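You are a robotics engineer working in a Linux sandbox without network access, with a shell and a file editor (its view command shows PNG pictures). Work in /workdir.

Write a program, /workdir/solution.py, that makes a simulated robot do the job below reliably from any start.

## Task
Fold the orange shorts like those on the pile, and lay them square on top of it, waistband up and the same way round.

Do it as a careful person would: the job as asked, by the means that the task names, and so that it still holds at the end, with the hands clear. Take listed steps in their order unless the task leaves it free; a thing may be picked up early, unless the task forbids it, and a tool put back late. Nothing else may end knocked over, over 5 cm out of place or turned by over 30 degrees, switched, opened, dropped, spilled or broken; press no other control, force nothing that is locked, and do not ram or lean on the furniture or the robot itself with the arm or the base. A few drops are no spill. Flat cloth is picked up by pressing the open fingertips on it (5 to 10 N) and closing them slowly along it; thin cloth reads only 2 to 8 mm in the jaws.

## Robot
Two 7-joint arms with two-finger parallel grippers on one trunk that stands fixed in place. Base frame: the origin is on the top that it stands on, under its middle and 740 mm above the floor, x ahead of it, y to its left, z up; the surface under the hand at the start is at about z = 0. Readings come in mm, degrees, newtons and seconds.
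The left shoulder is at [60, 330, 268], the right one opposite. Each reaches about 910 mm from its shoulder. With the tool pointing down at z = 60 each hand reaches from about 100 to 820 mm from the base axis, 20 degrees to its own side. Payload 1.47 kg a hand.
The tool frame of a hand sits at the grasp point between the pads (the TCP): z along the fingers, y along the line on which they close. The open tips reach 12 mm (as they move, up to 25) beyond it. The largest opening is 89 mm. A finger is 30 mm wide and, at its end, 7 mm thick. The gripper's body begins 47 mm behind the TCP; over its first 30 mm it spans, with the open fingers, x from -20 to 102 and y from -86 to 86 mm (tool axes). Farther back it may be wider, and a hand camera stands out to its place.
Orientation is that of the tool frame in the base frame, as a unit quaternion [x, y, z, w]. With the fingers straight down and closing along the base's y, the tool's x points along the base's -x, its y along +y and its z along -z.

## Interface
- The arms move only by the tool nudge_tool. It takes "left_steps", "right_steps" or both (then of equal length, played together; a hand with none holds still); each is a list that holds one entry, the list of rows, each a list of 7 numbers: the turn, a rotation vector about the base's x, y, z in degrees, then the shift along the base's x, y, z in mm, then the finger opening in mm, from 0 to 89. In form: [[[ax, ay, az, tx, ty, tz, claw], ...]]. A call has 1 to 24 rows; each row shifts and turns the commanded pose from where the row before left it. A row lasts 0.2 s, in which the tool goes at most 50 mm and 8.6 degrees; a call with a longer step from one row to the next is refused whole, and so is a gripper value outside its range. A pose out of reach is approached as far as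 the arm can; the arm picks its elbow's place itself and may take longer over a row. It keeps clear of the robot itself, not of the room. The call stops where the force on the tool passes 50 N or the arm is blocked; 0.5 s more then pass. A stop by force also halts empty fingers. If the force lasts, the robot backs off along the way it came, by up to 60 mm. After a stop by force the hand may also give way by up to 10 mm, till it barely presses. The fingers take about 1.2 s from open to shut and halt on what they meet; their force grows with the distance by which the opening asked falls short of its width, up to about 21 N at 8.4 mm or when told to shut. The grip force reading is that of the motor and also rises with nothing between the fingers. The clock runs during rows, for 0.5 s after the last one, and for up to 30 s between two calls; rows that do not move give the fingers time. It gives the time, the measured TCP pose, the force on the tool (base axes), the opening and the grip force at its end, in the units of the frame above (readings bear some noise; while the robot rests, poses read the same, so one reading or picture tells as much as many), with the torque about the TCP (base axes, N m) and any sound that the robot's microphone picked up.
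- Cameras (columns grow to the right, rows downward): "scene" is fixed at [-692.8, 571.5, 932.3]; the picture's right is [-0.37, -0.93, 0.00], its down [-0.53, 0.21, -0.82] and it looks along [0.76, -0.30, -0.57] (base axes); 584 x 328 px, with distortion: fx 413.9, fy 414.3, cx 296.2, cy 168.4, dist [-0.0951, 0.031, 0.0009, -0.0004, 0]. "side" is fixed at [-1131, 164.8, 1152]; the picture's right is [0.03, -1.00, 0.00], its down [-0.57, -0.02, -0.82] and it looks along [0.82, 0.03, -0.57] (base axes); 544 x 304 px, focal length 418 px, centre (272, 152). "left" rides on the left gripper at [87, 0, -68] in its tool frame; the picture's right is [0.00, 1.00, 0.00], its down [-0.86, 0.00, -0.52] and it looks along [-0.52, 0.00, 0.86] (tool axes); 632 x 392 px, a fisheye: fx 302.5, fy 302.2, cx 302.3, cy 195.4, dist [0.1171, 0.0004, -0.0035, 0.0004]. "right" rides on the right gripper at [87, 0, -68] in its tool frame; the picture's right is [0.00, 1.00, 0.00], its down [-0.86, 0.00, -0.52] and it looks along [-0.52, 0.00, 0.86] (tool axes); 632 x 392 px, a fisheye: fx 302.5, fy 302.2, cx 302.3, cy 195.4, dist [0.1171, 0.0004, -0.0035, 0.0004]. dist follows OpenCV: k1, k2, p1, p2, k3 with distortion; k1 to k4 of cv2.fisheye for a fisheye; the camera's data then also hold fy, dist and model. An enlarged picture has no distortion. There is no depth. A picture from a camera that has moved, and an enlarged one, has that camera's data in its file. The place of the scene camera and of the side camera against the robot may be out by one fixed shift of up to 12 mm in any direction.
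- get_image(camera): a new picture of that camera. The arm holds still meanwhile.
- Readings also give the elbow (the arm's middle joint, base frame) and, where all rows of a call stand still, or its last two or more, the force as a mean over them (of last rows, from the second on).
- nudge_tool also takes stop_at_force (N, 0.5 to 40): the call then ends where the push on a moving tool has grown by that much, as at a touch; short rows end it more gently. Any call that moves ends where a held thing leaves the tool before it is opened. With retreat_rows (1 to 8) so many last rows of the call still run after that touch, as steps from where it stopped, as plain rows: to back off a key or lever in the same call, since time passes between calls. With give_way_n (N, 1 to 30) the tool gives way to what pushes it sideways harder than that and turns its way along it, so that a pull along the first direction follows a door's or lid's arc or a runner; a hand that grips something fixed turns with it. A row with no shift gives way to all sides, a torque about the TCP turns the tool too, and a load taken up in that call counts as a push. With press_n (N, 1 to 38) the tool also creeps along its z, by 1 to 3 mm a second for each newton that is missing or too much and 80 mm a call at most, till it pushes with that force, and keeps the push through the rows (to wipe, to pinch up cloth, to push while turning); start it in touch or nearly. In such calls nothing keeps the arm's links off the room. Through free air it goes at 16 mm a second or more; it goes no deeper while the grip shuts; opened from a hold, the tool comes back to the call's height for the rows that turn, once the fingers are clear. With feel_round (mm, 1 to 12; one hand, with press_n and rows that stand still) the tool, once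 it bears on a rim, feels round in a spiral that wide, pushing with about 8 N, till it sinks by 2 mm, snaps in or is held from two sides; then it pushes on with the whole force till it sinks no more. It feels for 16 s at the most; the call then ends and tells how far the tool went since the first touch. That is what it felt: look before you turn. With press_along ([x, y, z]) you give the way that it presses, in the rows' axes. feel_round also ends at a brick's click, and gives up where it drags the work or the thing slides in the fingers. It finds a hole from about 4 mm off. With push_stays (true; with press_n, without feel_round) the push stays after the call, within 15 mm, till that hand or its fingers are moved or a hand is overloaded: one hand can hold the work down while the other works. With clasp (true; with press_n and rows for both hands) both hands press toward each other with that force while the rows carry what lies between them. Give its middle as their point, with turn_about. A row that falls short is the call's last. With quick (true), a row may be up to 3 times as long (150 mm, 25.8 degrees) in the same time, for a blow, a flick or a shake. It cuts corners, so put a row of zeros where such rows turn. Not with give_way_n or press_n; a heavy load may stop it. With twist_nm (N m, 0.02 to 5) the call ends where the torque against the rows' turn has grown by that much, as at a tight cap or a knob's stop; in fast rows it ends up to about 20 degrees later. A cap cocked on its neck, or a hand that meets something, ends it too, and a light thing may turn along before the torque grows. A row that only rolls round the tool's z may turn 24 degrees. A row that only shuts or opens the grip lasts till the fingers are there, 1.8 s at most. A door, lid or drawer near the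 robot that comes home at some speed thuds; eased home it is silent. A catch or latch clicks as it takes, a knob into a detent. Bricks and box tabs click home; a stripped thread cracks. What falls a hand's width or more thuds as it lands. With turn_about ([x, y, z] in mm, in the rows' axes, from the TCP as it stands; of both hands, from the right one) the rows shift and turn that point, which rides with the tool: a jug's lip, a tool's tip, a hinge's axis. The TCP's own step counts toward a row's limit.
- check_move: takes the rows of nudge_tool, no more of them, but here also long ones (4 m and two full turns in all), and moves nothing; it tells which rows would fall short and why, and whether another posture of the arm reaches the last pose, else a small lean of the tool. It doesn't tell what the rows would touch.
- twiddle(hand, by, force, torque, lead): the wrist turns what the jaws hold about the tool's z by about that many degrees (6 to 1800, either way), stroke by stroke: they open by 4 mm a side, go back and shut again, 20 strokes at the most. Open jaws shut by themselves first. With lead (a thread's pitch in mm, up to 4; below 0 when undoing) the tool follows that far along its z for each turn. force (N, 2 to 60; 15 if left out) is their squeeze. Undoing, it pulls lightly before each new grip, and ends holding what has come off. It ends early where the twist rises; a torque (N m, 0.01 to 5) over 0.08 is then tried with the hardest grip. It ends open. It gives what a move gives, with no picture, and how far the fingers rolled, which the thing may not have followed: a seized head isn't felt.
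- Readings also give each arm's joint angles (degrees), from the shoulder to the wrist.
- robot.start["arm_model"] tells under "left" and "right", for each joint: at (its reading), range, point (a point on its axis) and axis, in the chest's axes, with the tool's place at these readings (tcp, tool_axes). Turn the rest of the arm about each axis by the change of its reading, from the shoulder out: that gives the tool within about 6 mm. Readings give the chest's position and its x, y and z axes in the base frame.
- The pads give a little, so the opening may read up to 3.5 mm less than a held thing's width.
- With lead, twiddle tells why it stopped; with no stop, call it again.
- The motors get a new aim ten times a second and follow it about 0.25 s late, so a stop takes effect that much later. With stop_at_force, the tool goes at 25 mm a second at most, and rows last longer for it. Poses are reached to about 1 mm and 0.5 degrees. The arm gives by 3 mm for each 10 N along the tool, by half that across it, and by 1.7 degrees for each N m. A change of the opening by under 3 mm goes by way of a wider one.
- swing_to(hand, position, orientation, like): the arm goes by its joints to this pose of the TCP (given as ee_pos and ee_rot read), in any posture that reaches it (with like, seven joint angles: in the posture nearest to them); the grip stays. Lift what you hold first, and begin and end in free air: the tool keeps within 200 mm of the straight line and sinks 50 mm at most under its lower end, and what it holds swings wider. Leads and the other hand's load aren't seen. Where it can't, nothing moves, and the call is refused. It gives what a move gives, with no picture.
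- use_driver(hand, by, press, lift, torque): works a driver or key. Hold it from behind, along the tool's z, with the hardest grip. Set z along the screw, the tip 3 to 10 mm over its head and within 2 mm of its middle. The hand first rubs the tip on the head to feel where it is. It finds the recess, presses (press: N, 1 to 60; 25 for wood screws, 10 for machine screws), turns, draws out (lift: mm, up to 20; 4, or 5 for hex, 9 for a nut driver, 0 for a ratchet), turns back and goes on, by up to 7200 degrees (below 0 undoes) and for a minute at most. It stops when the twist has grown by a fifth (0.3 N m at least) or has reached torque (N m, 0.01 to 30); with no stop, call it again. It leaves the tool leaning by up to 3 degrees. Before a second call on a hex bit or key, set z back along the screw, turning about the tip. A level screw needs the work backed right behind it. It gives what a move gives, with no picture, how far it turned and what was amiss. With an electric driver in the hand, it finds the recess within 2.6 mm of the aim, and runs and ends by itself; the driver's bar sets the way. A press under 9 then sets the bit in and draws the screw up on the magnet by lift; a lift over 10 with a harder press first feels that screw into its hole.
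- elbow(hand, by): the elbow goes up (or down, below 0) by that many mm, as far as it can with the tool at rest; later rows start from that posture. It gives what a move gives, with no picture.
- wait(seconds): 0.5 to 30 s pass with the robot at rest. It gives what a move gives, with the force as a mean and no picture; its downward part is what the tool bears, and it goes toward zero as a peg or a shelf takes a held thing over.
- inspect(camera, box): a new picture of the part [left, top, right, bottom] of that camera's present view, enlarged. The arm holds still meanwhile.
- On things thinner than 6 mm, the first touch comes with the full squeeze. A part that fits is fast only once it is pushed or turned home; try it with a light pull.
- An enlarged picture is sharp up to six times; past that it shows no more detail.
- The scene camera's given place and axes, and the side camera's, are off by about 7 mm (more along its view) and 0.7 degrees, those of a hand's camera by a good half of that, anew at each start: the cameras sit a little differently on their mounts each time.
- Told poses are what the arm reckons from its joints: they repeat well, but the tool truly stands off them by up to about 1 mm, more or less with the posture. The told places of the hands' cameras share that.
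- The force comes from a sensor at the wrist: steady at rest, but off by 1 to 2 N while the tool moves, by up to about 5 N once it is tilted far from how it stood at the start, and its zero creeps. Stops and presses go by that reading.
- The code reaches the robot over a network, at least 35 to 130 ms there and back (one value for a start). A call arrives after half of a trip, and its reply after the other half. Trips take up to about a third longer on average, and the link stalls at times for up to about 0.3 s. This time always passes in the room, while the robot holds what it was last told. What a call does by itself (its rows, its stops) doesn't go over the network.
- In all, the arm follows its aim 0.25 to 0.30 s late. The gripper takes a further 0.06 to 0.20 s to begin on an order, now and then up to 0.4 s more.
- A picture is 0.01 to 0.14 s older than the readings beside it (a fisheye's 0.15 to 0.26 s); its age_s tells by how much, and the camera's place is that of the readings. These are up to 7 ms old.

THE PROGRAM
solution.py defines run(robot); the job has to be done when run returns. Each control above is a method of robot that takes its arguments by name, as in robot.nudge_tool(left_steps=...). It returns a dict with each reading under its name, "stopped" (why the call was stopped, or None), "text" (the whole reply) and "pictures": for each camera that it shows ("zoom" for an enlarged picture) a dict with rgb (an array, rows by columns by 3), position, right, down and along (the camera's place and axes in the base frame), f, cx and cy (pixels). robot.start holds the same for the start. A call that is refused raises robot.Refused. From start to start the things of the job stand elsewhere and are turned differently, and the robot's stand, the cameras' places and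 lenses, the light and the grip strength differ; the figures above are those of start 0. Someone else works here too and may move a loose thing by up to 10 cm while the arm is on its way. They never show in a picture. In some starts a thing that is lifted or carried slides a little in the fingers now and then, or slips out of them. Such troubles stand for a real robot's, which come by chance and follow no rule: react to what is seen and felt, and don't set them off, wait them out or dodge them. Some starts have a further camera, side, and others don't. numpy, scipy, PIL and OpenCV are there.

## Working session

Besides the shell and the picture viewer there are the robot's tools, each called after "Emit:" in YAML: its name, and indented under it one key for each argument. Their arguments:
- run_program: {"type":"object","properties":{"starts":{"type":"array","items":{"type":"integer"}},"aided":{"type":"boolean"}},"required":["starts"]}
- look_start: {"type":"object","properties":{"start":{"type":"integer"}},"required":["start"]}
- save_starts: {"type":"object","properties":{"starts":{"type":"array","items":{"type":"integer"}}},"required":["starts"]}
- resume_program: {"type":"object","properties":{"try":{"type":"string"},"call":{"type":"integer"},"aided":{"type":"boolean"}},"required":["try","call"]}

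Start 0 reads:
time: 0.0
left_ee_pos: [386.0, 526.7, 366.6]
left_ee_rot: [0.0, 1.0, 0.001, 0.002]
left_ft_force: [0.0, 0.0, 0.0]
left_torque: [0.0, 0.0, 0.0]
left_grip_width: 88.8
left_finger_force: 0.1
left_joint angles: [-44.6, -19.0, 10.9, 113.0, 3.6, 85.5, 145.4]
left_elbow: [33.9, 289.8, 562.1]
right_ee_pos: [665.1, -329.9, 215.8]
right_ee_rot: [0.0, 1.0, 0.0, 0.0]
right_ft_force: [0.0, 0.0, 0.0]
right_torque: [0.0, 0.0, 0.0]
right_grip_width: 88.8
right_finger_force: 0.0
right_joint angles: [28.6, 32.5, -39.1, 81.7, 20.8, 73.1, 167.8]
right_elbow: [244.0, -266.8, 492.9]
chest position: [0.1, -0.0, 267.9]
chest axes: [[1.0, 0.0, 0.0], [0.0, 1.0, 0.0], [0.0, 0.0, 1.0]]
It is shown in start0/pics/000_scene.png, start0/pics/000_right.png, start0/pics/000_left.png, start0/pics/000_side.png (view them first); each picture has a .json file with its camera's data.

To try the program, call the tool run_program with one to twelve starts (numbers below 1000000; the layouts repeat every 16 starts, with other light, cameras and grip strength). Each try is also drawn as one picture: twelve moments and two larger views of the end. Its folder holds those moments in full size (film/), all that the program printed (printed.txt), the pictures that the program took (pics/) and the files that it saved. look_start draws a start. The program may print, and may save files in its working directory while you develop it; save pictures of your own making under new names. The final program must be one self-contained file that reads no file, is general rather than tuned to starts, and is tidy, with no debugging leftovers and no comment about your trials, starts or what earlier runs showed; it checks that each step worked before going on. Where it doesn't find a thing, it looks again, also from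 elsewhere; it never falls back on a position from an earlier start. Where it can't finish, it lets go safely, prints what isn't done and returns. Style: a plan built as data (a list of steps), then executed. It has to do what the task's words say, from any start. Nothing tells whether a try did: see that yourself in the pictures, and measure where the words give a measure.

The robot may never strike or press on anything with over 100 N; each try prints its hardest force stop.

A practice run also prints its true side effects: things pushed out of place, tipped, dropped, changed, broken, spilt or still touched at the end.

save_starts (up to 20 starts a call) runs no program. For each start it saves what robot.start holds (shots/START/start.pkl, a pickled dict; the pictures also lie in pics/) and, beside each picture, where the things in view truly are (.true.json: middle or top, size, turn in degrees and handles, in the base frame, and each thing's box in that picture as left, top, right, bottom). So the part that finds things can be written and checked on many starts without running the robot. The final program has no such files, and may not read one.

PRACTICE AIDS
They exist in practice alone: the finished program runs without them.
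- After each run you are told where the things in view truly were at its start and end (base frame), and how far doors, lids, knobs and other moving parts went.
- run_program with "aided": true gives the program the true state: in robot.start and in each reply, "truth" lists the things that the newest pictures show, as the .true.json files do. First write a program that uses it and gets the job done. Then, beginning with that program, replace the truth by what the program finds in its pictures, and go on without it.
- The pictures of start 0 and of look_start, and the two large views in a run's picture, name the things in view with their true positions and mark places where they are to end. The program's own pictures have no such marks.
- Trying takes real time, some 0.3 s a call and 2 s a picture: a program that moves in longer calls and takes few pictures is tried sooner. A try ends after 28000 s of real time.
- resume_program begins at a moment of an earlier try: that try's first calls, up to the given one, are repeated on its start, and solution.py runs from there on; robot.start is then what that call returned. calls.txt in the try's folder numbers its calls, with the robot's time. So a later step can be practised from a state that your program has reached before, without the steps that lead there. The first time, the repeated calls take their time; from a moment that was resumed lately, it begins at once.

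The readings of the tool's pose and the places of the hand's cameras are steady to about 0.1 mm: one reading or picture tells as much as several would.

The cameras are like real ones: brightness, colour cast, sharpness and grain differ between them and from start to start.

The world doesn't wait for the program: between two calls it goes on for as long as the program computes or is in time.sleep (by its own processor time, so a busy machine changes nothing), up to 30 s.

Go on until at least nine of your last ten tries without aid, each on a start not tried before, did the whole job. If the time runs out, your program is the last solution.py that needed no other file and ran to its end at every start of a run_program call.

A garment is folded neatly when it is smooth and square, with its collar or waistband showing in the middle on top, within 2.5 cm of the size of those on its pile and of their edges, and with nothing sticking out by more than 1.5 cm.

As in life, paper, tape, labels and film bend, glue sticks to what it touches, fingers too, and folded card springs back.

```bash
cd /workdir; ls -laR . | head -50; cat start0/pics/*.json; nproc; free -g; python3 -c "import cv2, scipy, numpy; print(cv2.__version__, scipy.__version__, numpy.__version__)"
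```

```text
.:
total 16
drwxr-xr-x  4 agent agent 4096 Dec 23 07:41 .
drwxr-xr-x 22 root  root  4096 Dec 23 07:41 ..
drwxr-xr-x  2 agent agent 4096 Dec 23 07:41 pics
drwxr-xr-x  3 agent agent 4096 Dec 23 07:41 start0

./pics:
total 8
drwxr-xr-x 2 agent agent 4096 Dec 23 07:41 .
drwxr-xr-x 4 agent agent 4096 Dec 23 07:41 ..

./start0:
total 12
drwxr-xr-x 3 agent agent 4096 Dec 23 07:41 .
drwxr-xr-x 4 agent agent 4096 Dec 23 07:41 ..
drwxr-xr-x 2 agent agent 4096 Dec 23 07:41 pics

./start0/pics:
total 1092
drwxr-xr-x 2 agent agent   4096 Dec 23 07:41 .
drwxr-xr-x 3 agent agent   4096 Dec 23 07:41 ..
-rw-r--r-- 1 agent agent    268 Jan  1  1970 000_left.json
-rw-r--r-- 1 agent agent 302071 Jan  1  1970 000_left.png
-rw-r--r-- 1 agent agent    269 Jan  1  1970 000_right.json
-rw-r--r-- 1 agent agent 229759 Jan  1  1970 000_right.png
-rw-r--r-- 1 agent agent    273 Jan  1  1970 000_scene.json
-rw-r--r-- 1 agent agent 291669 Jan  1  1970 000_scene.png
-rw-r--r-- 1 agent agent    198 Jan  1  1970 000_side.json
-rw-r--r-- 1 agent agent 258390 Jan  1  1970 000_side.png
{"position": [299.2, 526.3, 434.1], "right": [0.0017, 1.0, 0.0012], "down": [0.8546, -0.0021, 0.5194], "along": [0.5194, 0.0001, -0.8546], "f": 302.5, "cx": 302.3, "cy": 195.4, "fy": 302.2, "dist": [0.1171, 0.0004, -0.0035, 0.0004], "model": "fisheye", "age_s": 0.232}{"position": [577.4, -330.7, 283.0], "right": [0.0007, 1.0, 0.0002], "down": [0.8564, -0.0006, 0.5164], "along": [0.5164, -0.0002, -0.8564], "f": 302.5, "cx": 302.3, "cy": 195.4, "fy": 302.2, "dist": [0.1171, 0.0004, -0.0035, 0.0004], "model": "fisheye", "age_s": 0.24}{"position": [-692.8, 571.5, 932.3], "right": [-0.3707, -0.9287, 0.0], "down": [-0.53, 0.2116, -0.8212], "along": [0.7626, -0.3044, -0.5707], "f": 413.9, "cx": 296.2, "cy": 168.4, "fy":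 414.3, "dist": [-0.0951, 0.031, 0.0009, -0.0004, 0], "model": "radial", "age_s": 0.092}{"position": [-1131.0, 164.8, 1152.0], "right": [0.0325, -0.9995, 0.0], "down": [-0.5712, -0.0186, -0.8206], "along": [0.8202, 0.0267, -0.5715], "f": 417.6, "cx": 272.0, "cy": 152.0, "age_s": 0.084}2
               total        used        free      shared  buff/cache   available
Mem:               3           0           3           0           0           3
Swap:              0           0           0
4.12.0 1.16.1 2.3.5
```

View /workdir/start0/pics/000_scene.png

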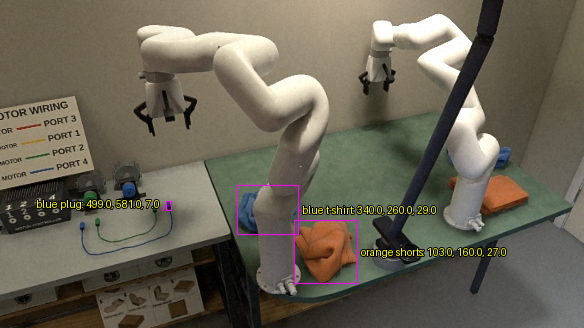

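View /workdir/start0/pics/000_right.png

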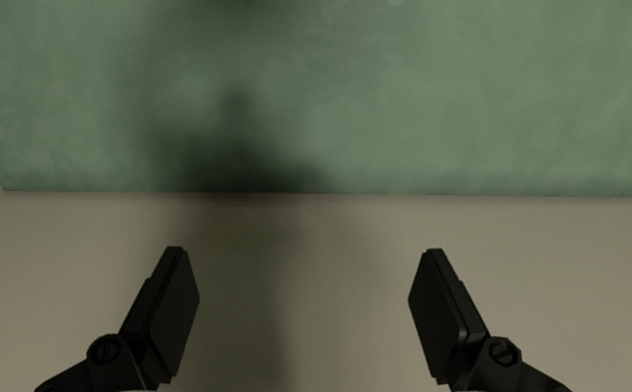

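View /workdir/start0/pics/000_left.png

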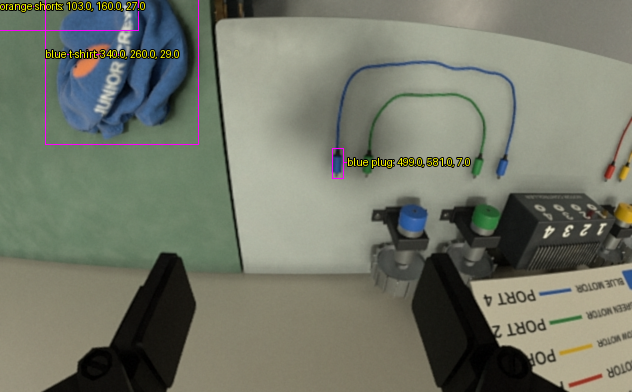

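View /workdir/start0/pics/000_side.png

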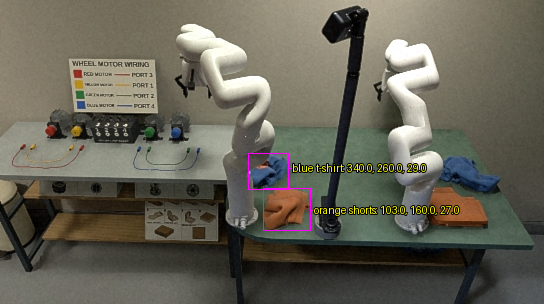

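Emit:
save_starts:
  starts: [0,1,2,3,4,5,6,7,8,9,10,11,12,13,14,15]

```text
shots/0: start.pkl, pics/000_scene.true.json, pics/000_right.true.json, pics/000_left.true.json, pics/000_side.true.json
shots/1: start.pkl, pics/000_scene.true.json, pics/000_right.true.json, pics/000_left.true.json, pics/000_side.true.json
shots/2: start.pkl, pics/000_scene.true.json, pics/000_right.true.json, pics/000_left.true.json, pics/000_side.true.json
shots/3: start.pkl, pics/000_scene.true.json, pics/000_right.true.json, pics/000_left.true.json, pics/000_side.true.json
shots/4: start.pkl, pics/000_scene.true.json, pics/000_right.true.json, pics/000_left.true.json, pics/000_side.true.json
shots/5: start.pkl, pics/000_scene.true.json, pics/000_right.true.json, pics/000_left.true.json, pics/000_side.true.json
shots/6: start.pkl, pics/000_scene.true.json, pics/000_right.true.json, pics/000_left.true.json, pics/000_side.true.json
shots/7: start.pkl, pics/000_scene.true.json, pics/000_right.true.json, pics/000_left.true.json, pics/000_side.true.json
shots/8: start.pkl, pics/000_scene.true.json, pics/000_right.true.json, pics/000_left.true.json, pics/000_side.true.json
shots/9: start.pkl, pics/000_scene.true.json, pics/000_right.true.json, pics/000_left.true.json, pics/000_side.true.json
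shots/10: start.pkl, pics/000_scene.true.json, pics/000_right.true.json, pics/000_left.true.json, pics/000_side.true.json
shots/11: start.pkl, pics/000_scene.true.json, pics/000_right.true.json, pics/000_left.true.json, pics/000_side.true.json
shots/12: start.pkl, pics/000_scene.true.json, pics/000_right.true.json, pics/000_left.true.json, pics/000_side.true.json
shots/13: start.pkl, pics/000_scene.true.json, pics/000_right.true.json, pics/000_left.true.json, pics/000_side.true.json
shots/14: start.pkl, pics/000_scene.true.json, pics/000_right.true.json, pics/000_left.true.json, pics/000_side.true.json
shots/15: start.pkl, pics/000_scene.true.json, pics/000_right.true.json, pics/000_left.true.json, pics/000_side.true.json
```

Emit:
look_start:
  start: 1

```text
time: 0.0
left_ee_pos: [348.3, 537.6, 356.2]
left_ee_rot: [0.0, 1.0, 0.0, 0.0]
left_ft_force: [0.0, 0.0, 0.0]
left_torque: [0.0, 0.0, 0.0]
left_grip_width: 88.8
left_finger_force: 0.0
left_joint angles: [-51.6, -24.2, 12.2, 118.8, 5.0, 85.0, 139.2]
left_elbow: [23.1, 265.8, 556.0]
right_ee_pos: [462.3, 10.9, 279.5]
right_ee_rot: [-0.001, 1.0, 0.0, 0.0]
right_ft_force: [0.0, 0.0, 0.0]
right_torque: [0.0, 0.0, 0.0]
right_grip_width: 88.8
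right_finger_force: 0.1
right_joint angles: [31.5, 9.8, 9.6, 96.6, -1.7, 73.8, -138.6]
right_elbow: [141.0, -269.9, 547.9]
chest position: [0.0, -0.1, 268.0]
chest axes: [[1.0, 0.0, 0.0], [0.0, 1.0, 0.0], [0.0, 0.0, 1.0]]
pictures: runs/002_start1/pics/000_scene.png, runs/002_start1/pics/000_right.png, runs/002_start1/pics/000_left.png, runs/002_start1/pics/000_side.png
```

```bash
cd /workdir; ls; ls shots/0 shots/0/pics; cat shots/0/pics/*.true.json; echo; python3 -c "
import pickle
d=pickle.load(open('shots/0/start.pkl','rb'))
for k,v in d.items():
    if k=='pictures':
        for kk,vv in v.items(): print(kk,{a:(b if a!='rgb' else b.shape) for a,b in vv.items()})
    else: print(k,':',v)
"
```

```text
pics
runs
shots
start0
shots/0:
pics
start.pkl

shots/0/pics:
000_left.json
000_left.png
000_left.true.json
000_right.json
000_right.png
000_right.true.json
000_scene.json
000_scene.png
000_scene.true.json
000_side.json
000_side.png
000_side.true.json
{"time_s": 0.0, "things": [{"name": "orange shorts", "centre": [103.0, 160.0, 27.0], "corners": [[19.0, 101.0, 7.0], [192.0, 84.0, 13.0], [207.0, 204.0, 18.0], [-8.0, 231.0, 4.0]], "top_z": 81.0, "own_corners": [[103.0, 207.0, 2.0], [101.0, 107.0, 1.0], [94.0, 103.0, 32.0], [47.0, 115.0, 2.0]], "lies_open": 0.27, "neck": [113.0, 78.0, 28.0], "box": [-69, -177, 138, 30]}, {"name": "blue plug", "centre": [499.0, 581.0, 7.0], "size": [15.0, 15.0, 48.0], "yaw": -90.0, "tilt": 90, "foot_top_z": [-1.0, 16.0], "box": [332, 148, 343, 178]}, {"name": "blue t-shirt", "centre": [340.0, 260.0, 29.0], "corners": [[230.0, 241.0, 2.0], [405.0, 150.0, 7.0], [433.0, 310.0, 2.0], [297.0, 371.0, 20.0]], "top_z": 92.0, "own_corners": [[442.0, 212.0, 2.0], [343.0, 324.0, 1.0], [343.0, 303.0, 20.0], [376.0, 181.0, 1.0]], "lies_open": 0.21, "neck":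 [272.0, 283.0, 5.0], "box": [45, -31, 198, 144]}]}{"time_s": 0.0, "things": [{"name": "orange shorts", "centre": [103.0, 160.0, 27.0], "corners": [[19.0, 101.0, 7.0], [192.0, 84.0, 13.0], [207.0, 204.0, 18.0], [-8.0, 231.0, 4.0]], "top_z": 81.0, "own_corners": [[103.0, 207.0, 2.0], [101.0, 107.0, 1.0], [94.0, 103.0, 32.0], [47.0, 115.0, 2.0]], "lies_open": 0.27, "neck": [113.0, 78.0, 28.0]}, {"name": "blue plug", "centre": [499.0, 581.0, 7.0], "size": [15.0, 15.0, 48.0], "yaw": -90.0, "tilt": 90, "foot_top_z": [-1.0, 16.0]}, {"name": "blue t-shirt", "centre": [340.0, 260.0, 29.0], "corners": [[230.0, 241.0, 2.0], [405.0, 150.0, 7.0], [433.0, 310.0, 2.0], [297.0, 371.0, 20.0]], "top_z": 92.0, "own_corners": [[442.0, 212.0, 2.0], [343.0, 324.0, 1.0], [343.0, 303.0, 20.0], [376.0, 181.0, 1.0]], "lies_open": 0.21, "neck": [272.0, 283.0, 5.0]}]}{"time_s": 0.0, "things": [{"name": "orange shorts", "centre": [103.0, 160.0, 27.0], "corners": [[19.0, 101.0, 7.0], [192.0, 84.0, 13.0], [207.0, 204.0, 18.0], [-8.0, 231.0, 4.0]], "top_z": 81.0, "own_corners": [[103.0, 207.0, 2.0], [101.0, 107.0, 1.0], [94.0, 103.0, 32.0], [47.0, 115.0, 2.0]], "lies_open": 0.27, "neck": [113.0, 78.0, 28.0], "box": [294, 220, 357, 283]}, {"name": "blue plug", "centre": [499.0, 581.0, 7.0], "size": [15.0, 15.0, 48.0], "yaw": -90.0, "tilt": 90, "foot_top_z": [-1.0, 16.0], "box": [166, 201, 171, 210]}, {"name": "blue t-shirt", "centre": [340.0, 260.0, 29.0], "corners": [[230.0, 241.0, 2.0], [405.0, 150.0, 7.0], [433.0, 310.0, 2.0], [297.0, 371.0, 20.0]], "top_z": 92.0, "own_corners": [[442.0, 212.0, 2.0], [343.0, 324.0, 1.0], [343.0, 303.0, 20.0], [376.0, 181.0, 1.0]], "lies_open": 0.21, "neck": [272.0, 283.0, 5.0], "box": [237, 185, 298, 234]}]}{"time_s": 0.0, "things": [{"name": "orange shorts", "centre":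 [103.0, 160.0, 27.0], "corners": [[19.0, 101.0, 7.0], [192.0, 84.0, 13.0], [207.0, 204.0, 18.0], [-8.0, 231.0, 4.0]], "top_z": 81.0, "own_corners": [[103.0, 207.0, 2.0], [101.0, 107.0, 1.0], [94.0, 103.0, 32.0], [47.0, 115.0, 2.0]], "lies_open": 0.27, "neck": [113.0, 78.0, 28.0], "box": [263, 188, 310, 230]}, {"name": "blue plug", "centre": [499.0, 581.0, 7.0], "size": [15.0, 15.0, 48.0], "yaw": -90.0, "tilt": 90, "foot_top_z": [-1.0, 16.0]}, {"name": "blue t-shirt", "centre": [340.0, 260.0, 29.0], "corners": [[230.0, 241.0, 2.0], [405.0, 150.0, 7.0], [433.0, 310.0, 2.0], [297.0, 371.0, 20.0]], "top_z": 92.0, "own_corners": [[442.0, 212.0, 2.0], [343.0, 324.0, 1.0], [343.0, 303.0, 20.0], [376.0, 181.0, 1.0]], "lies_open": 0.21, "neck": [272.0, 283.0, 5.0], "box": [248, 153, 288, 189]}]}
stopped : None
text : time: 0.0
left_ee_pos: [386.0, 526.7, 366.6]
left_ee_rot: [0.0, 1.0, 0.001, 0.002]
left_ft_force: [0.0, 0.0, 0.0]
left_torque: [0.0, 0.0, 0.0]
left_grip_width: 88.8
left_finger_force: 0.1
left_joint angles: [-44.6, -19.0, 10.9, 113.0, 3.6, 85.5, 145.4]
left_elbow: [33.9, 289.8, 562.1]
right_ee_pos: [665.1, -329.9, 215.8]
right_ee_rot: [0.0, 1.0, 0.0, 0.0]
right_ft_force: [0.0, 0.0, 0.0]
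right_torque: [0.0, 0.0, 0.0]
right_grip_width: 88.8
right_finger_force: 0.0
right_joint angles: [28.6, 32.5, -39.1, 81.7, 20.8, 73.1, 167.8]
right_elbow: [244.0, -266.8, 492.9]
chest position: [0.1, -0.0, 267.9]
chest axes: [[1.0, 0.0, 0.0], [0.0, 1.0, 0.0], [0.0, 0.0, 1.0]]
time : 0.0
left_ee_pos : [386.0, 526.7, 366.6]
left_ee_rot : [0.0, 1.0, 0.001, 0.002]
left_ft_force : [0.0, 0.0, 0.0]
left_torque : [0.0, 0.0, 0.0]
left_grip_width : 88.8
left_finger_force : 0.1
left_joint angles : [-44.6, -19.0, 10.9, 113.0, 3.6, 85.5, 145.4]
left_elbow : [33.9, 289.8, 562.1]
right_ee_pos : [665.1, -329.9, 215.8]
right_ee_rot : [0.0, 1.0, 0.0, 0.0]
right_ft_force : [0.0, 0.0, 0.0]
right_torque : [0.0, 0.0, 0.0]
right_grip_width : 88.8
right_finger_force : 0.0
right_joint angles : [28.6, 32.5, -39.1, 81.7, 20.8, 73.1, 167.8]
right_elbow : [244.0, -266.8, 492.9]
chest position : [0.1, -0.0, 267.9]
chest axes : [[1.0, 0.0, 0.0], [0.0, 1.0, 0.0], [0.0, 0.0, 1.0]]
scene {'position': array([-692.8,  571.5,  932.3]), 'right': array([-0.3707, -0.9287,  0.    ]), 'down': array([-0.53  ,  0.2116, -0.8212]), 'along': array([ 0.7626, -0.3044, -0.5707]), 'f': 413.9, 'cx': 296.2, 'cy': 168.4, 'fy': 414.3, 'dist': array([-0.0951,  0.031 ,  0.0009, -0.0004,  0.    ]), 'model': 'radial', 'age_s': 0.092, 'rgb': (328, 584, 3)}
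right {'position': array([ 577.4, -330.7,  283. ]), 'right': array([7.e-04, 1.e+00, 2.e-04]), 'down': array([ 8.564e-01, -6.000e-04,  5.164e-01]), 'along': array([ 5.164e-01, -2.000e-04, -8.564e-01]), 'f': 302.5, 'cx': 302.3, 'cy': 195.4, 'fy': 302.2, 'dist': array([ 0.1171,  0.0004, -0.0035,  0.0004]), 'model': 'fisheye', 'age_s': 0.24, 'rgb': (392, 632, 3)}
left {'position': array([299.2, 526.3, 434.1]), 'right': array([0.0017, 1.    , 0.0012]), 'down': array([ 0.8546, -0.0021,  0.5194]), 'along': array([ 5.194e-01,  1.000e-04, -8.546e-01]), 'f': 302.5, 'cx': 302.3, 'cy': 195.4, 'fy': 302.2, 'dist': array([ 0.1171,  0.0004, -0.0035,  0.0004]), 'model': 'fisheye', 'age_s': 0.232, 'rgb': (392, 632, 3)}
side {'position': array([-1131. ,   164.8,  1152. ]), 'right': array([ 0.0325, -0.9995,  0.    ]), 'down': array([-0.5712, -0.0186, -0.8206]), 'along': array([ 0.8202,  0.0267, -0.5715]), 'f': 417.6, 'cx': 272.0, 'cy': 152.0, 'age_s': 0.084, 'rgb': (304, 544, 3)}
arm_model : {'left': {'at': [-44.57, -18.99, 10.86, 113.02, 3.57, 85.48, 145.4], 'range': [[-175.0, 175.0], [-116.0, 118.0], [-175.0, 175.0], [-3.0, 181.0], [-175.0, 175.0], [-95.0, 178.0], [-175.0, 175.0]], 'point': [[60.0, 330.0, 0.0], [60.0, 330.0, 0.0], [-7.9, 263.1, 277.1], [33.8, 290.3, 293.9], [322.6, 483.4, 345.1], [322.6, 483.4, 345.1], [385.4, 526.6, 248.3]], 'axis': [[0.0, 0.0, -1.0], [-0.7018, 0.7124, 0.0], [0.2318, 0.2283, -0.9456], [-0.5623, 0.8247, 0.0613], [-0.8212, -0.5655, 0.0757], [-0.5672, 0.8236, -0.0008], [-0.003, -0.0011, 1.0]], 'slides': [False, False, False, False, False, False, False], 'tcp': [385.9, 526.7, 98.5], 'tool_axes': [[-1.0, 0.0008, -0.003], [0.0008, 1.0, 0.0011], [0.003, 0.0011, -1.0]]}, 'right': {'at': [28.61, 32.51, -39.15, 81.75, 20.77, 73.08, 167.84], 'range': [[-175.0, 175.0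], [-116.0, 118.0], [-175.0, 175.0], [-3.0, 181.0], [-175.0, 175.0], [-95.0, 178.0], [-175.0, 175.0]], 'point': [[60.0, -330.0, 0.0], [60.0, -330.0, 0.0], [198.2, -254.6, 247.1], [244.2, -267.2, 225.3], [591.0, -313.9, 194.8], [591.0, -313.9, 194.8], [665.2, -329.9, 97.7]], 'axis': [[0.0, 0.0, 1.0], [-0.4789, 0.8779, 0.0], [0.4718, 0.2574, 0.8433], [0.096, 0.9358, -0.3393], [0.9351, -0.2016, -0.2914], [0.2107, 0.9775, 0.0], [-0.0003, 0.0001, -1.0]], 'slides': [False, False, False, False, False, False, False], 'tcp': [665.2, -329.9, -52.0], 'tool_axes': [[-1.0, 0.0001, 0.0003], [0.0001, 1.0, 0.0001], [-0.0003, 0.0001, -1.0]]}}
```

```bash
cd /workdir; mkdir -p dev; cat > dev/mont.py <<'E'
import sys,cv2,numpy as np
def mont(files,cols,out,scale=1.0,labels=None):
    ims=[cv2.imread(f) if isinstance(f,str) else f for f in files]
    h=max(i.shape[0] for i in ims if i is not None); w=max(i.shape[1] for i in ims if i is not None)
    rows=(len(ims)+cols-1)//cols
    M=np.zeros((rows*h,cols*w,3),np.uint8)
    for k,i in enumerate(ims):
        if i is None: continue
        i=i.copy()
        l=labels[k] if labels else (files[k][-28:] if isinstance(files[k],str) else str(k))
        cv2.putText(i,l,(3,14),cv2.FONT_HERSHEY_SIMPLEX,0.5,(0,255,255),1)
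        M[k//cols*h:k//cols*h+i.shape[0],k%cols*w:k%cols*w+i.shape[1]]=i
    if scale!=1: M=cv2.resize(M,None,fx=scale,fy=scale,interpolation=cv2.INTER_AREA if scale<1 else cv2.INTER_CUBIC)
    cv2.imwrite(out,M)
if __name__=='__main__':
    mont(sys.argv[4:],int(sys.argv[2]),sys.argv[1],float(sys.argv[3]))
E
python3 dev/mont.py dev/m1.png 3 1 $(for i in 0 1 2 3 4 5 6 7 8; do echo shots/$i/pics/000_scene.png; done)
python3 dev/mont.py dev/m2.png 3 1 $(for i in 9 10 11 12 13 14 15; do echo shots/$i/pics/000_scene.png; done)
```

```text
(no output)
```

View /workdir/dev/m1.png

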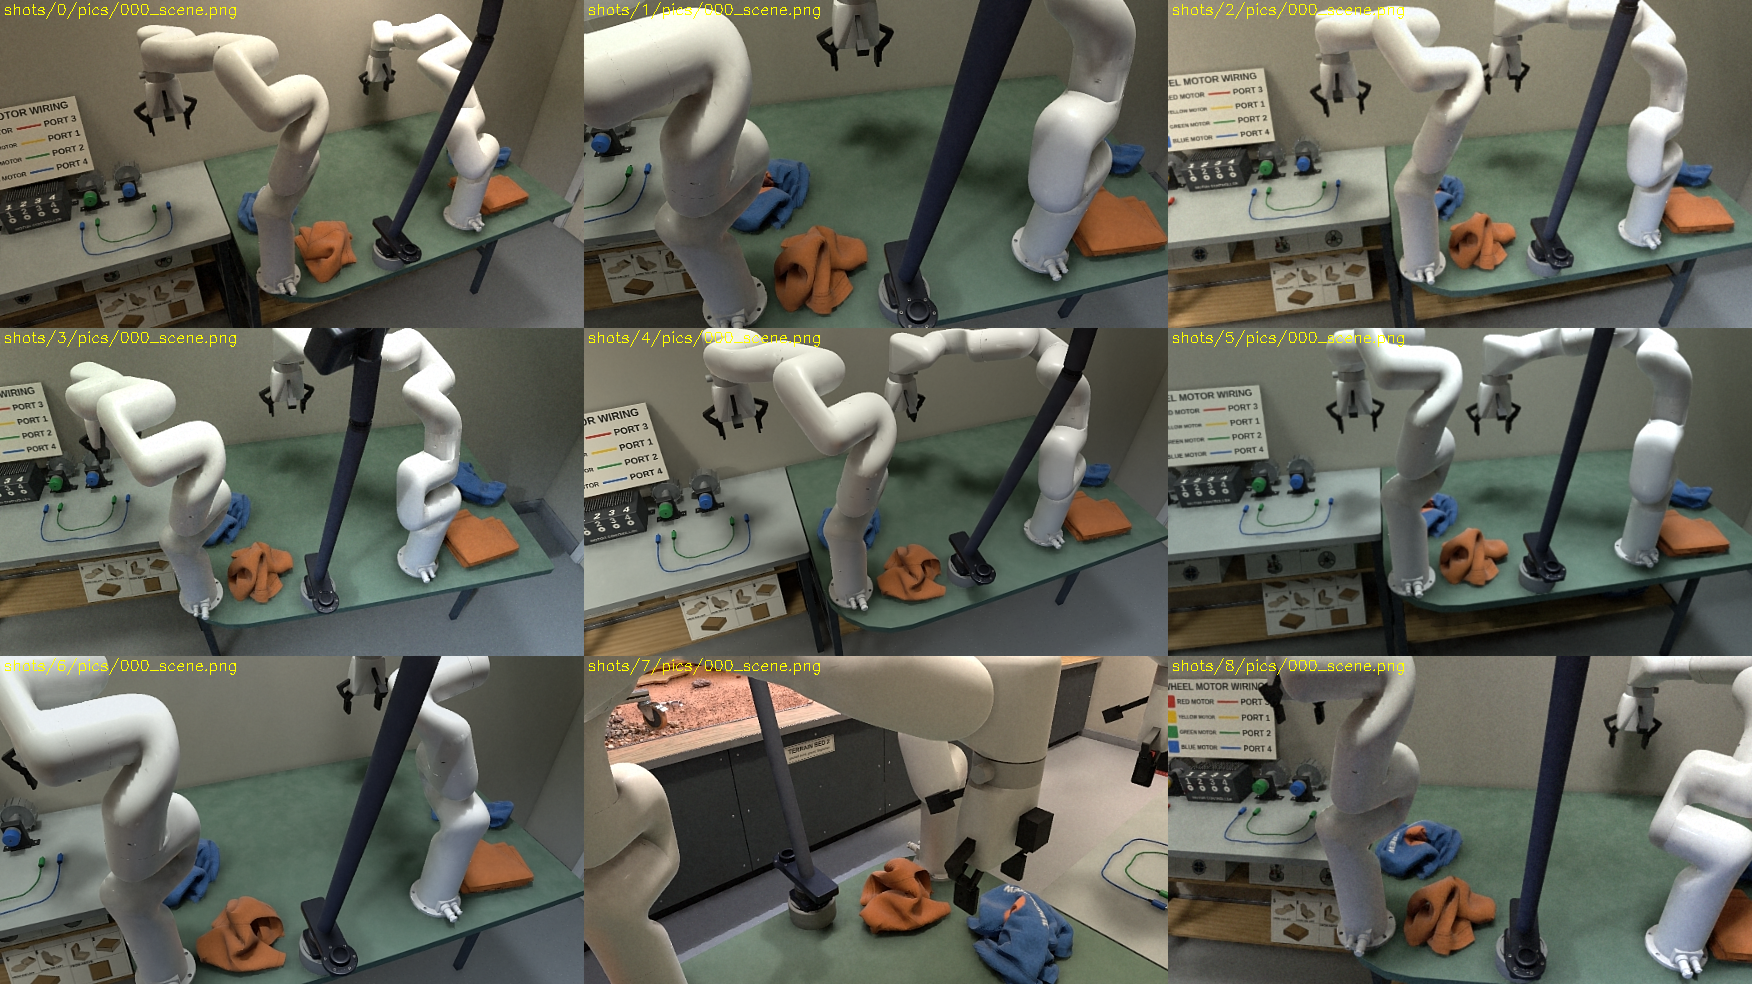

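View /workdir/dev/m2.png

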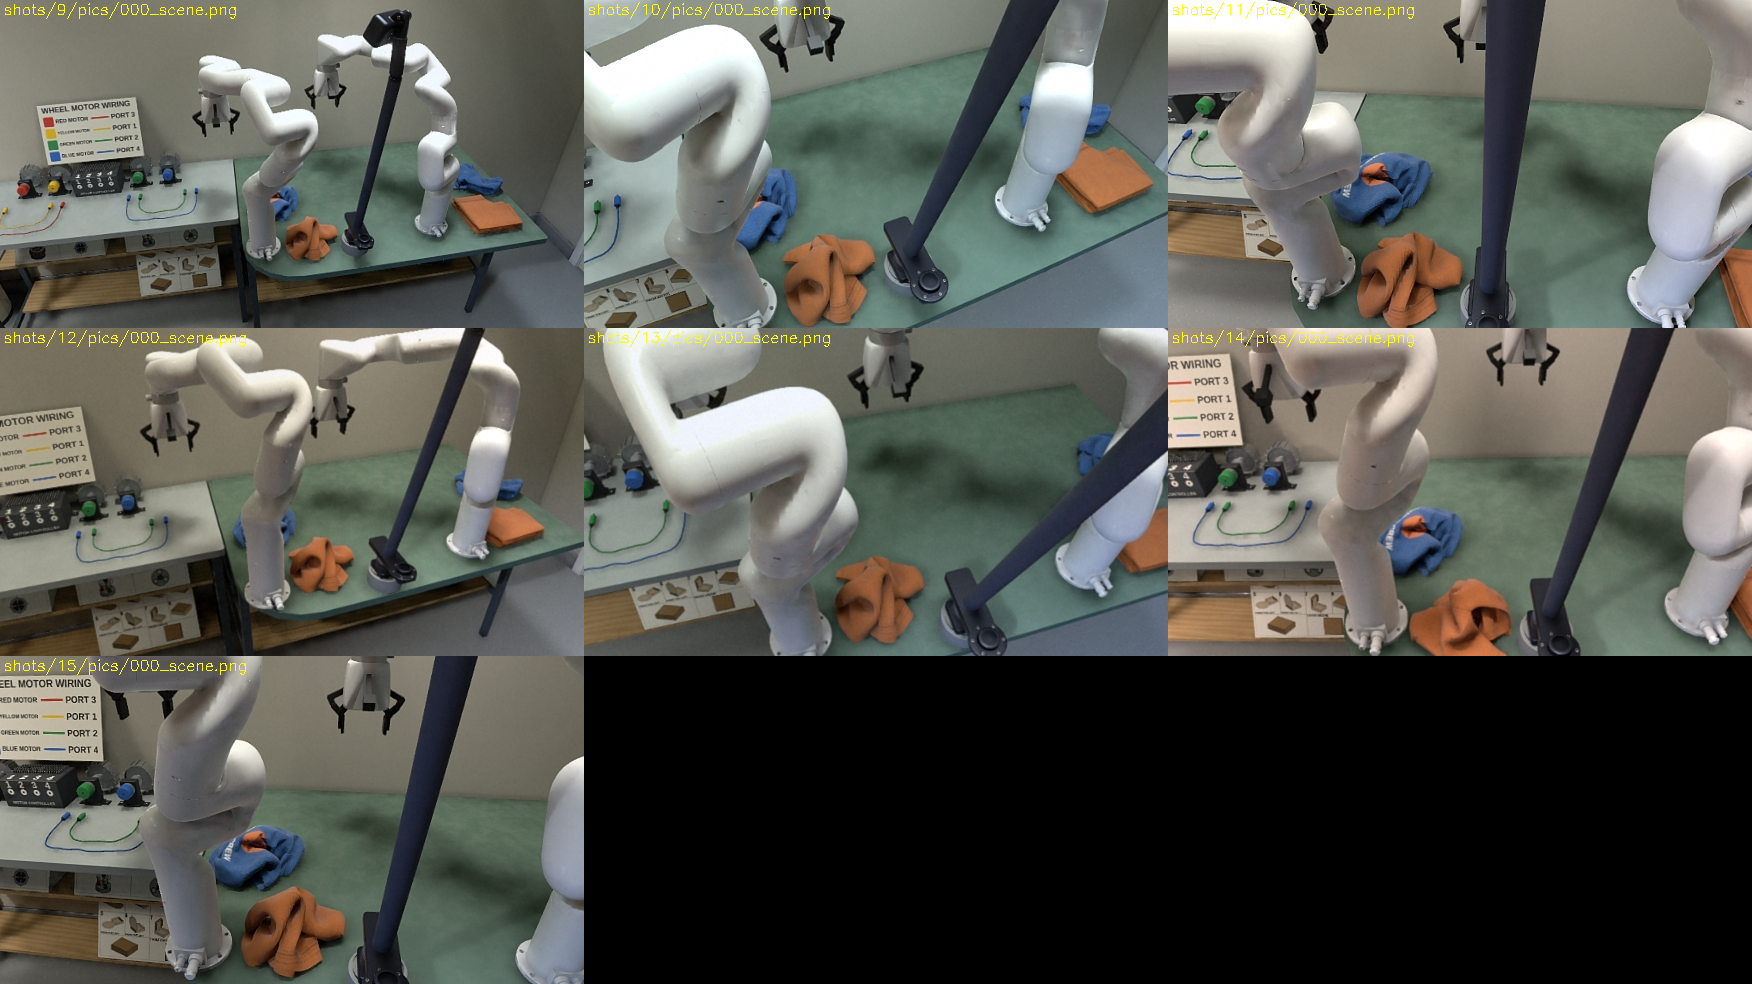

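```bash
cd /workdir; python3 -c "
import json,pickle
for i in range(16):
    t=json.load(open(f'shots/{i}/pics/000_scene.true.json'))
    d=pickle.load(open(f'shots/{i}/start.pkl','rb'))
    print(i,d['left_ee_pos'],d['right_ee_pos'],[k for k in d if isinstance(d[k],dict) and 'rgb' in d[k]], d['scene']['position'], d['chest position'])
    for th in t['things']:
        print('   ',th['name'],th['centre'],th.get('lies_open'),th.get('top_z'))
"
```

```text
Traceback (most recent call last):
  File "<string>", line 6, in <module>
    print(i,d['left_ee_pos'],d['right_ee_pos'],[k for k in d if isinstance(d[k],dict) and 'rgb' in d[k]], d['scene']['position'], d['chest position'])
                                                                                                          ~^^^^^^^^^
KeyError: 'scene'
```

```bash
cd /workdir; python3 -c "
import json,pickle
for i in range(16):
    t=json.load(open(f'shots/{i}/pics/000_scene.true.json'))
    d=pickle.load(open(f'shots/{i}/start.pkl','rb'))
    print(i,d['left_ee_pos'],d['right_ee_pos'],list(d['pictures']), d['pictures']['scene']['position'], d['chest position'], d['pictures']['left']['rgb'].shape, d['pictures']['left']['f'],d['pictures']['left'].get('model'))
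    for th in t['things']:
        print('   ',th['name'],th['centre'],th.get('lies_open'),th.get('top_z'))
"; python3 dev/mont.py dev/m1.png 3 0.9 $(for i in 1 2 3 4 5 6 7 8 9 10 11 12; do echo shots/$i/pics/000_right.png; done)
```

```text
0 [386.0, 526.7, 366.6] [665.1, -329.9, 215.8] ['scene', 'right', 'left', 'side'] [-692.8  571.5  932.3] [0.1, -0.0, 267.9] (392, 632, 3) 302.5 fisheye
    orange shorts [103.0, 160.0, 27.0] 0.27 81.0
    blue plug [499.0, 581.0, 7.0] None None
    blue t-shirt [340.0, 260.0, 29.0] 0.21 92.0
1 [348.3, 537.6, 356.2] [462.3, 10.9, 279.5] ['scene', 'right', 'left', 'side'] [-391.4  138.4  770. ] [0.0, -0.1, 268.0] (392, 632, 3) 302.5 fisheye
    orange shorts [101.0, 160.0, 33.0] 0.25 110.0
    blue t-shirt [340.0, 260.0, 29.0] 0.21 92.0
    blue plug [499.0, 581.0, 7.0] None None
2 [393.3, 506.2, 330.2] [462.9, 6.8, 329.7] ['scene', 'right', 'left', 'side'] [-757.6  375.8  844.1] [-0.0, -0.1, 267.9] (392, 632, 3) 302.5 fisheye
    orange shorts [101.0, 160.0, 33.0] 0.25 110.0
    blue plug [499.0, 581.0, 7.0] None None
    blue t-shirt [340.0, 261.0, 29.0] 0.21 92.0
3 [378.1, 517.0, 292.6] [496.9, -0.1, 303.9] ['scene', 'right', 'left', 'side'] [-599.2  170.9 1052.2] [-0.0, 0.0, 267.9] (392, 632, 3) 302.5 fisheye
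    orange shorts [101.0, 160.0, 33.0] 0.25 110.0
    blue plug [499.0, 581.0, 7.0] None None
    blue t-shirt [340.0, 260.0, 29.0] 0.21 92.0
4 [407.6, 524.9, 370.3] [462.0, 29.8, 267.2] ['scene', 'right', 'left', 'side'] [-630.1  495.5  997. ] [0.2, 0.0, 268.0] (392, 632, 3) 302.5 fisheye
    orange shorts [45.0, 150.0, 33.0] 0.25 110.0
    blue plug [449.0, 581.0, 7.0] None None
    blue t-shirt [290.0, 260.0, 29.0] 0.21 92.0
5 [434.5, 449.4, 295.9] [389.7, 39.5, 278.2] ['scene', 'right', 'left', 'side'] [-781.7  338.4  774.8] [0.1, -0.0, 268.1] (392, 632, 3) 302.5 fisheye
    orange shorts [101.0, 160.0, 33.0] 0.25 110.0
    blue plug [499.0, 581.0, 7.0] None None
    blue t-shirt [340.0, 261.0, 29.0] 0.21 92.0
6 [418.9, 485.1, 301.9] [549.0, -329.2, 302.2] ['scene', 'right', 'left', 'side'] [-459.4  214.7  803.5] [-0.0, -0.3, 268.1] (392, 632, 3) 302.5 fisheye
    orange shorts [95.0, 150.0, 33.0] 0.25 110.0
    blue plug [499.0, 581.0, 7.0] None None
    blue t-shirt [340.0, 260.0, 29.0] 0.21 92.0
7 [424.7, 471.2, 334.9] [388.6, 47.3, 286.3] ['scene', 'right', 'left', 'side'] [ 608.2 -335.9  622.8] [-0.2, 0.0, 268.0] (392, 632, 3) 302.5 fisheye
    orange shorts [101.0, 160.0, 33.0] 0.25 110.0
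    blue t-shirt [340.0, 261.0, 29.0] 0.21 92.0
    blue plug [499.0, 581.0, 7.0] None None
8 [349.7, 529.8, 370.5] [665.1, -329.5, 216.5] ['scene', 'right', 'left', 'side'] [-541.6   67.4  684.7] [-0.1, 0.0, 268.1] (392, 632, 3) 302.5 fisheye
    orange shorts [101.0, 160.0, 33.0] 0.25 110.0
    blue plug [499.0, 581.0, 7.0] None None
    blue t-shirt [340.0, 260.0, 29.0] 0.21 92.0
9 [335.0, 452.0, 347.3] [461.8, 14.4, 361.6] ['scene', 'right', 'left', 'side'] [-1056.8   396.   1079.3] [0.2, 0.3, 268.1] (392, 632, 3) 302.5 fisheye
    orange shorts [51.0, 160.0, 33.0] 0.25 110.0
    blue t-shirt [290.0, 261.0, 29.0] 0.21 92.0
    blue plug [449.0, 581.0, 7.0] None None
10 [353.0, 518.9, 370.4] [386.0, 65.8, 312.1] ['scene', 'right', 'left', 'side'] [-374.1  210.6  800.2] [-0.1, -0.1, 267.9] (392, 632, 3) 302.5 fisheye
    orange shorts [51.0, 160.0, 33.0] 0.25 110.0
    blue t-shirt [290.0, 261.0, 29.0] 0.21 92.0
    blue plug [449.0, 581.0, 7.0] None None
11 [364.4, 404.6, 335.1] [461.8, 38.6, 268.3] ['scene', 'right', 'left', 'side'] [-363.5    9.1  723.7] [-0.2, -0.0, 268.0] (392, 632, 3) 302.5 fisheye
    orange shorts [51.0, 160.0, 33.0] 0.25 110.0
    blue t-shirt [290.0, 260.0, 29.0] 0.21 92.0
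    blue plug [449.0, 581.0, 7.0] None None
12 [425.4, 513.6, 301.4] [390.5, 29.6, 306.8] ['scene', 'right', 'left', 'side'] [-749.7  508.6  825.1] [0.1, 0.0, 267.9] (392, 632, 3) 302.5 fisheye
    orange shorts [101.0, 160.0, 33.0] 0.25 110.0
    blue plug [499.0, 581.0, 7.0] None None
    blue t-shirt [340.0, 261.0, 29.0] 0.21 92.0
13 [407.0, 458.6, 316.4] [461.1, 43.1, 261.7] ['scene', 'right', 'left', 'side'] [-309.2  259.5  815.9] [0.2, -0.1, 268.0] (392, 632, 3) 302.5 fisheye
    orange shorts [101.0, 160.0, 33.0] 0.25 110.0
    blue t-shirt [340.0, 260.0, 29.0] 0.21 92.0
    blue plug [499.0, 581.0, 7.0] None None
14 [365.2, 526.9, 318.1] [498.8, 3.6, 337.6] ['scene', 'right', 'left', 'side'] [-461.4  160.5  695.8] [0.0, -0.1, 268.1] (392, 632, 3) 302.5 fisheye
    orange shorts [45.0, 150.0, 33.0] 0.25 110.0
    blue plug [449.0, 581.0, 7.0] None None
    blue t-shirt [290.0, 260.0, 29.0] 0.21 92.0
15 [336.5, 480.4, 370.0] [461.6, 24.8, 308.3] ['scene', 'right', 'left', 'side'] [-475.8  100.9  620.9] [0.1, -0.0, 268.1] (392, 632, 3) 302.5 fisheye
    orange shorts [101.0, 160.0, 33.0] 0.25 110.0
    blue t-shirt [340.0, 260.0, 29.0] 0.21 92.0
    blue plug [499.0, 581.0, 7.0] None None
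```

View /workdir/runs/002_start1/pics/000_side.png

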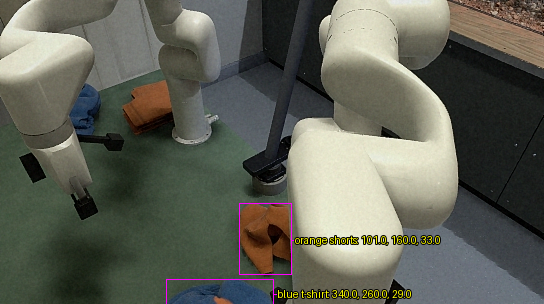

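```bash
cd /workdir; cat > dev/lib.py <<'E'
import time
import numpy as np, cv2
from scipy.spatial.transform import Rotation as Rot

DOWN = Rot.from_quat([0, 1, 0, 0])
def ori(yaw=0, pitch=0, roll=0):
    """fingers down; pitch>0 swings fingertips forward (+x before yaw); roll>0 swings fingertips to +y"""
    return Rot.from_euler('z', yaw, degrees=True) * Rot.from_euler('x', roll, degrees=True) * Rot.from_euler('y', -pitch, degrees=True) * DOWN

class Bot:
    def __init__(s, robot):
        s.r = robot; s.last = robot.start
        s.grip = {h: (89.0 if s.last[h + '_grip_width'] > 80 else (0.0 if s.last[h + '_grip_width']<12 else s.last[h + '_grip_width'])) for h in ('left', 'right')}
    def pos(s, h): return np.array(s.last[h + '_ee_pos'], float)
    def rot(s, h): return Rot.from_quat(s.last[h + '_ee_rot'])
    def rows(s, rows, **kw):
        n = max(len(v) for v in rows.values())
        for i in range(0, n, 24):
            a = {h + '_steps': [[[float(x) for x in r] for r in v[i:i + 24]]] for h, v in rows.items()}
            s.last = s.r.nudge_tool(**a, **kw)
            for h, v in rows.items(): s.grip[h] = v[min(i + 23, n - 1)][6]
            if s.last['stopped']:
                print('STOP', s.last['stopped']); break
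        return s.last
    def plan(s, ways, step=45, turn=8):
        """ways: list of dict hand->(p,R,g)"""
        hands = sorted({h for w in ways for h in w if h in ('left','right')})
        cur = {h: [s.pos(h), s.rot(h), s.grip[h]] for h in hands}
        rows = {h: [] for h in hands}
        for w in ways:
            d = {}
            for h in hands:
                p, R, g = (tuple(w.get(h, ())) + (None,) * 3)[:3]
                p = cur[h][0] if p is None else np.array(p, float); R = cur[h][1] if R is None else R; g = cur[h][2] if g is None else g
                d[h] = ((R * cur[h][1].inv()).as_rotvec(degrees=True), p - cur[h][0], g); cur[h] = [p, R, g]
            n = int(max(w.get('n',1), *[np.ceil(max(np.linalg.norm(a) / turn, np.linalg.norm(t) / w.get('step',step))) for a, t, g in d.values()]))
            for h, (a, t, g) in d.items(): rows[h] += [[*(a / n), *(t / n), g]] * n
        return rows
    def go(s, *ways, step=45, turn=8, **kw): return s.rows(s.plan(ways, step, turn), **kw)
    def pic(s, cam):
        s.last2 = s.r.get_image(camera=cam); return s.last2['pictures'][cam]
    def show(s, tag=''):
        l = s.last
        print(tag, 't=%.1f' % l['time'], *[f"| {h[0]} {l[h+'_ee_pos']} F{l[h+'_ft_force']} w{l[h+'_grip_width']} q{np.round(l[h+'_joint angles']).astype(int).tolist()}" for h in ('left', 'right')])
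E
cat > dev/mk.sh <<'E'
#!/bin/bash
cd /workdir; cat dev/lib.py $1 > solution.py
E
chmod +x dev/mk.sh
cat > dev/e1.py <<'E'
def run(robot):
    b = Bot(robot)
    t=time.time()
    r=robot.inspect(camera='side', box=[135,190,230,250]); print(r['text'], r['pictures']['zoom']['rgb'].shape)
    b.go({'right':([430,-450,380],ori(0,-31)),'left':([400,200,380],ori(0,-31))}); b.show(); print(b.last['text']); print(b.last.keys(), b.last['pictures'].keys())
    b.pic('right'); b.pic('left')
    b.go({'right':([250,-560,300],ori(-60,-31)),'left':([260,120,300],ori(0,-45))}); b.show()
    b.pic('right'); b.pic('left')
    b.go({'right':([160,-600,200],ori(-90,-31))}); b.show()
    p=b.pic('right')
    print(b.last2.get('truth'))
    print(time.time()-t)
E
dev/mk.sh dev/e1.py
```

```text
(no output)
```

Emit:
run_program:
  starts: [0]
  aided: true

```text
start 0: the program ran to its end; ended at 7 s after 9 calls; force stops 0; side effects: none; picture: runs/003_start0/film.png
truly, at the start (base frame, mm): orange shorts middle [103.0, 160.0, 27.0], its own corners (two of the hem, then the upper outer ends) [[103.0, 207.0, 2.0], [101.0, 107.0, 1.0], [94.0, 103.0, 32.0], [47.0, 115.0, 2.0]], the middle of its top edge [113.0, 78.0, 28.0], 27% lying open; blue plug middle [499.0, 581.0, 7.0], turned -90.0 degrees; blue t-shirt middle [340.0, 260.0, 29.0], its own corners (two of the hem, then the upper outer ends) [[442.0, 212.0, 2.0], [343.0, 324.0, 1.0], [343.0, 303.0, 20.0], [376.0, 181.0, 1.0]], the middle of its top edge [272.0, 283.0, 5.0], 21% lying open
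truly, at the end (base frame, mm): orange shorts middle [103.0, 160.0, 27.0], its own corners (two of the hem, then the upper outer ends) [[103.0, 207.0, 2.0], [101.0, 107.0, 1.0], [94.0, 103.0, 32.0], [47.0, 115.0, 2.0]], the middle of its top edge [113.0, 78.0, 28.0], 27% lying open; folded orange shorts middle [121.0, -509.0, 38.0], turned -89.0 degrees; folded orange shorts middle [113.0, -520.0, 22.0], turned -88.0 degrees; folded orange shorts middle [117.0, -513.0, 7.0], turned -90.0 degrees; blue t-shirt middle [326.0, -627.0, 28.0], its own corners (two of the hem, then the upper outer ends) [[348.0, -545.0, 2.0], [425.0, -710.0, 9.0], [302.0, -684.0, 1.0], [309.0, -600.0, 1.0]], the middle of its top edge [306.0, -692.0, 3.0], 20% lying open; blue t-shirt middle [340.0, 260.0, 29.0], its own corners (two of the hem, then the upper outer ends) [[442.0, 212.0, 2.0], [343.0, 324.0, 1.0], [343.0, 303.0, 20.0], [376.0, 181.0, 1.0]], the middle of its top edge [272.0, 283.0, 5.0], 21% lying open
turn about the tool's z of: [360.0, -40.0]
right joints allow a turn about the tool's z of: [20.0, -340.0]
chest position: [0.1, -0.0, 267.9]
chest axes: [[1.0, -0.0002, -0.0001], [0.0002, 1.0, 0.0], [0.0001, 0.0, 1.0]]
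dict_keys(['stopped', 'text', 'time', 'left_ee_pos', 'left_ee_rot', 'left_ft_force', 'left_torque', 'left_grip_width', 'left_finger_force', 'left_joint angles', 'left_elbow', 'right_ee_pos', 'right_ee_rot', 'right_ft_force', 'right_torque', 'right_grip_width', 'right_finger_force', 'right_joint angles', 'right_elbow', "left joints allow a turn about the tool's z of", "right joints allow a turn about the tool's z of", 'chest position', 'chest axes', 'truth', 'pictures']) dict_keys([])
 t=5.8 | l [259.8, 119.5, 300.2] F[0.0, 0.0, 0.1] w88.8 q[-76, -62, 68, 108, 40, 143, 158] | r [249.9, -560.0, 299.5] F[-0.4, 0.1, 0.3] w88.8 q[29, 53, -113, 110, 29, 121, 143]
 t=7.4 | l [259.8, 119.5, 300.2] F[0.0, 0.1, 0.2] w88.8 q[-76, -62, 68, 108, 40, 143, 158] | r [160.1, -600.4, 200.1] F[-0.6, 0.8, 0.5] w88.8 q[11, 56, -107, 126, 39, 110, 151]
[{'name': 'orange shorts', 'centre': [103.0, 160.0, 27.0], 'corners': [[19.0, 101.0, 7.0], [192.0, 84.0, 13.0], [207.0, 204.0, 18.0], [-8.0, 231.0, 4.0]], 'top_z': 81.0, 'own_corners': [[103.0, 207.0, 2.0], [101.0, 107.0, 1.0], [94.0, 103.0, 32.0], [47.0, 115.0, 2.0]], 'lies_open': 0.27, 'neck': [113.0, 78.0, 28.0]}, {'name': 'folded orange shorts', 'centre': [121.0, -509.0, 38.0], 'size': [223.0, 200.0, 15.0], 'yaw': -89.0, 'tilt': 0, 'foot_top_z': [30.0, 45.0]}, {'name': 'folded orange shorts', 'centre': [113.0, -520.0, 22.0], 'size': [223.0, 200.0, 15.0], 'yaw': -88.0, 'tilt': 0, 'foot_top_z': [12.0, 32.0]}, {'name': 'folded orange shorts', 'centre': [117.0, -513.0, 7.0], 'size': [223.0, 200.0, 15.0], 'yaw': -90.0, 'tilt': 0, 'foot_top_z': [-3.0, 16.0]}, {'name': 'blue t-shirt', 'centre': [326.0, -627.0, 28.0], 'corners': [[224.0, -684.0, 30.0], [340.0, -752.0, 6.0], [446.0, -574.0, 2.0], [334.0, -499.0, 4.0]], 'top_z': 83.0, 'own_corners':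 [[348.0, -545.0, 2.0], [425.0, -710.0, 9.0], [302.0, -684.0, 1.0], [309.0, -600.0, 1.0]], 'lies_open': 0.2, 'neck': [306.0, -692.0, 3.0]}, {'name': 'blue t-shirt', 'centre': [340.0, 260.0, 29.0], 'corners': [[230.0, 241.0, 2.0], [405.0, 150.0, 7.0], [433.0, 310.0, 2.0], [297.0, 371.0, 20.0]], 'top_z': 92.0, 'own_corners': [[442.0, 212.0, 2.0], [343.0, 324.0, 1.0], [343.0, 303.0, 20.0], [376.0, 181.0, 1.0]], 'lies_open': 0.21, 'neck': [272.0, 283.0, 5.0]}]
15.996126174926758
```

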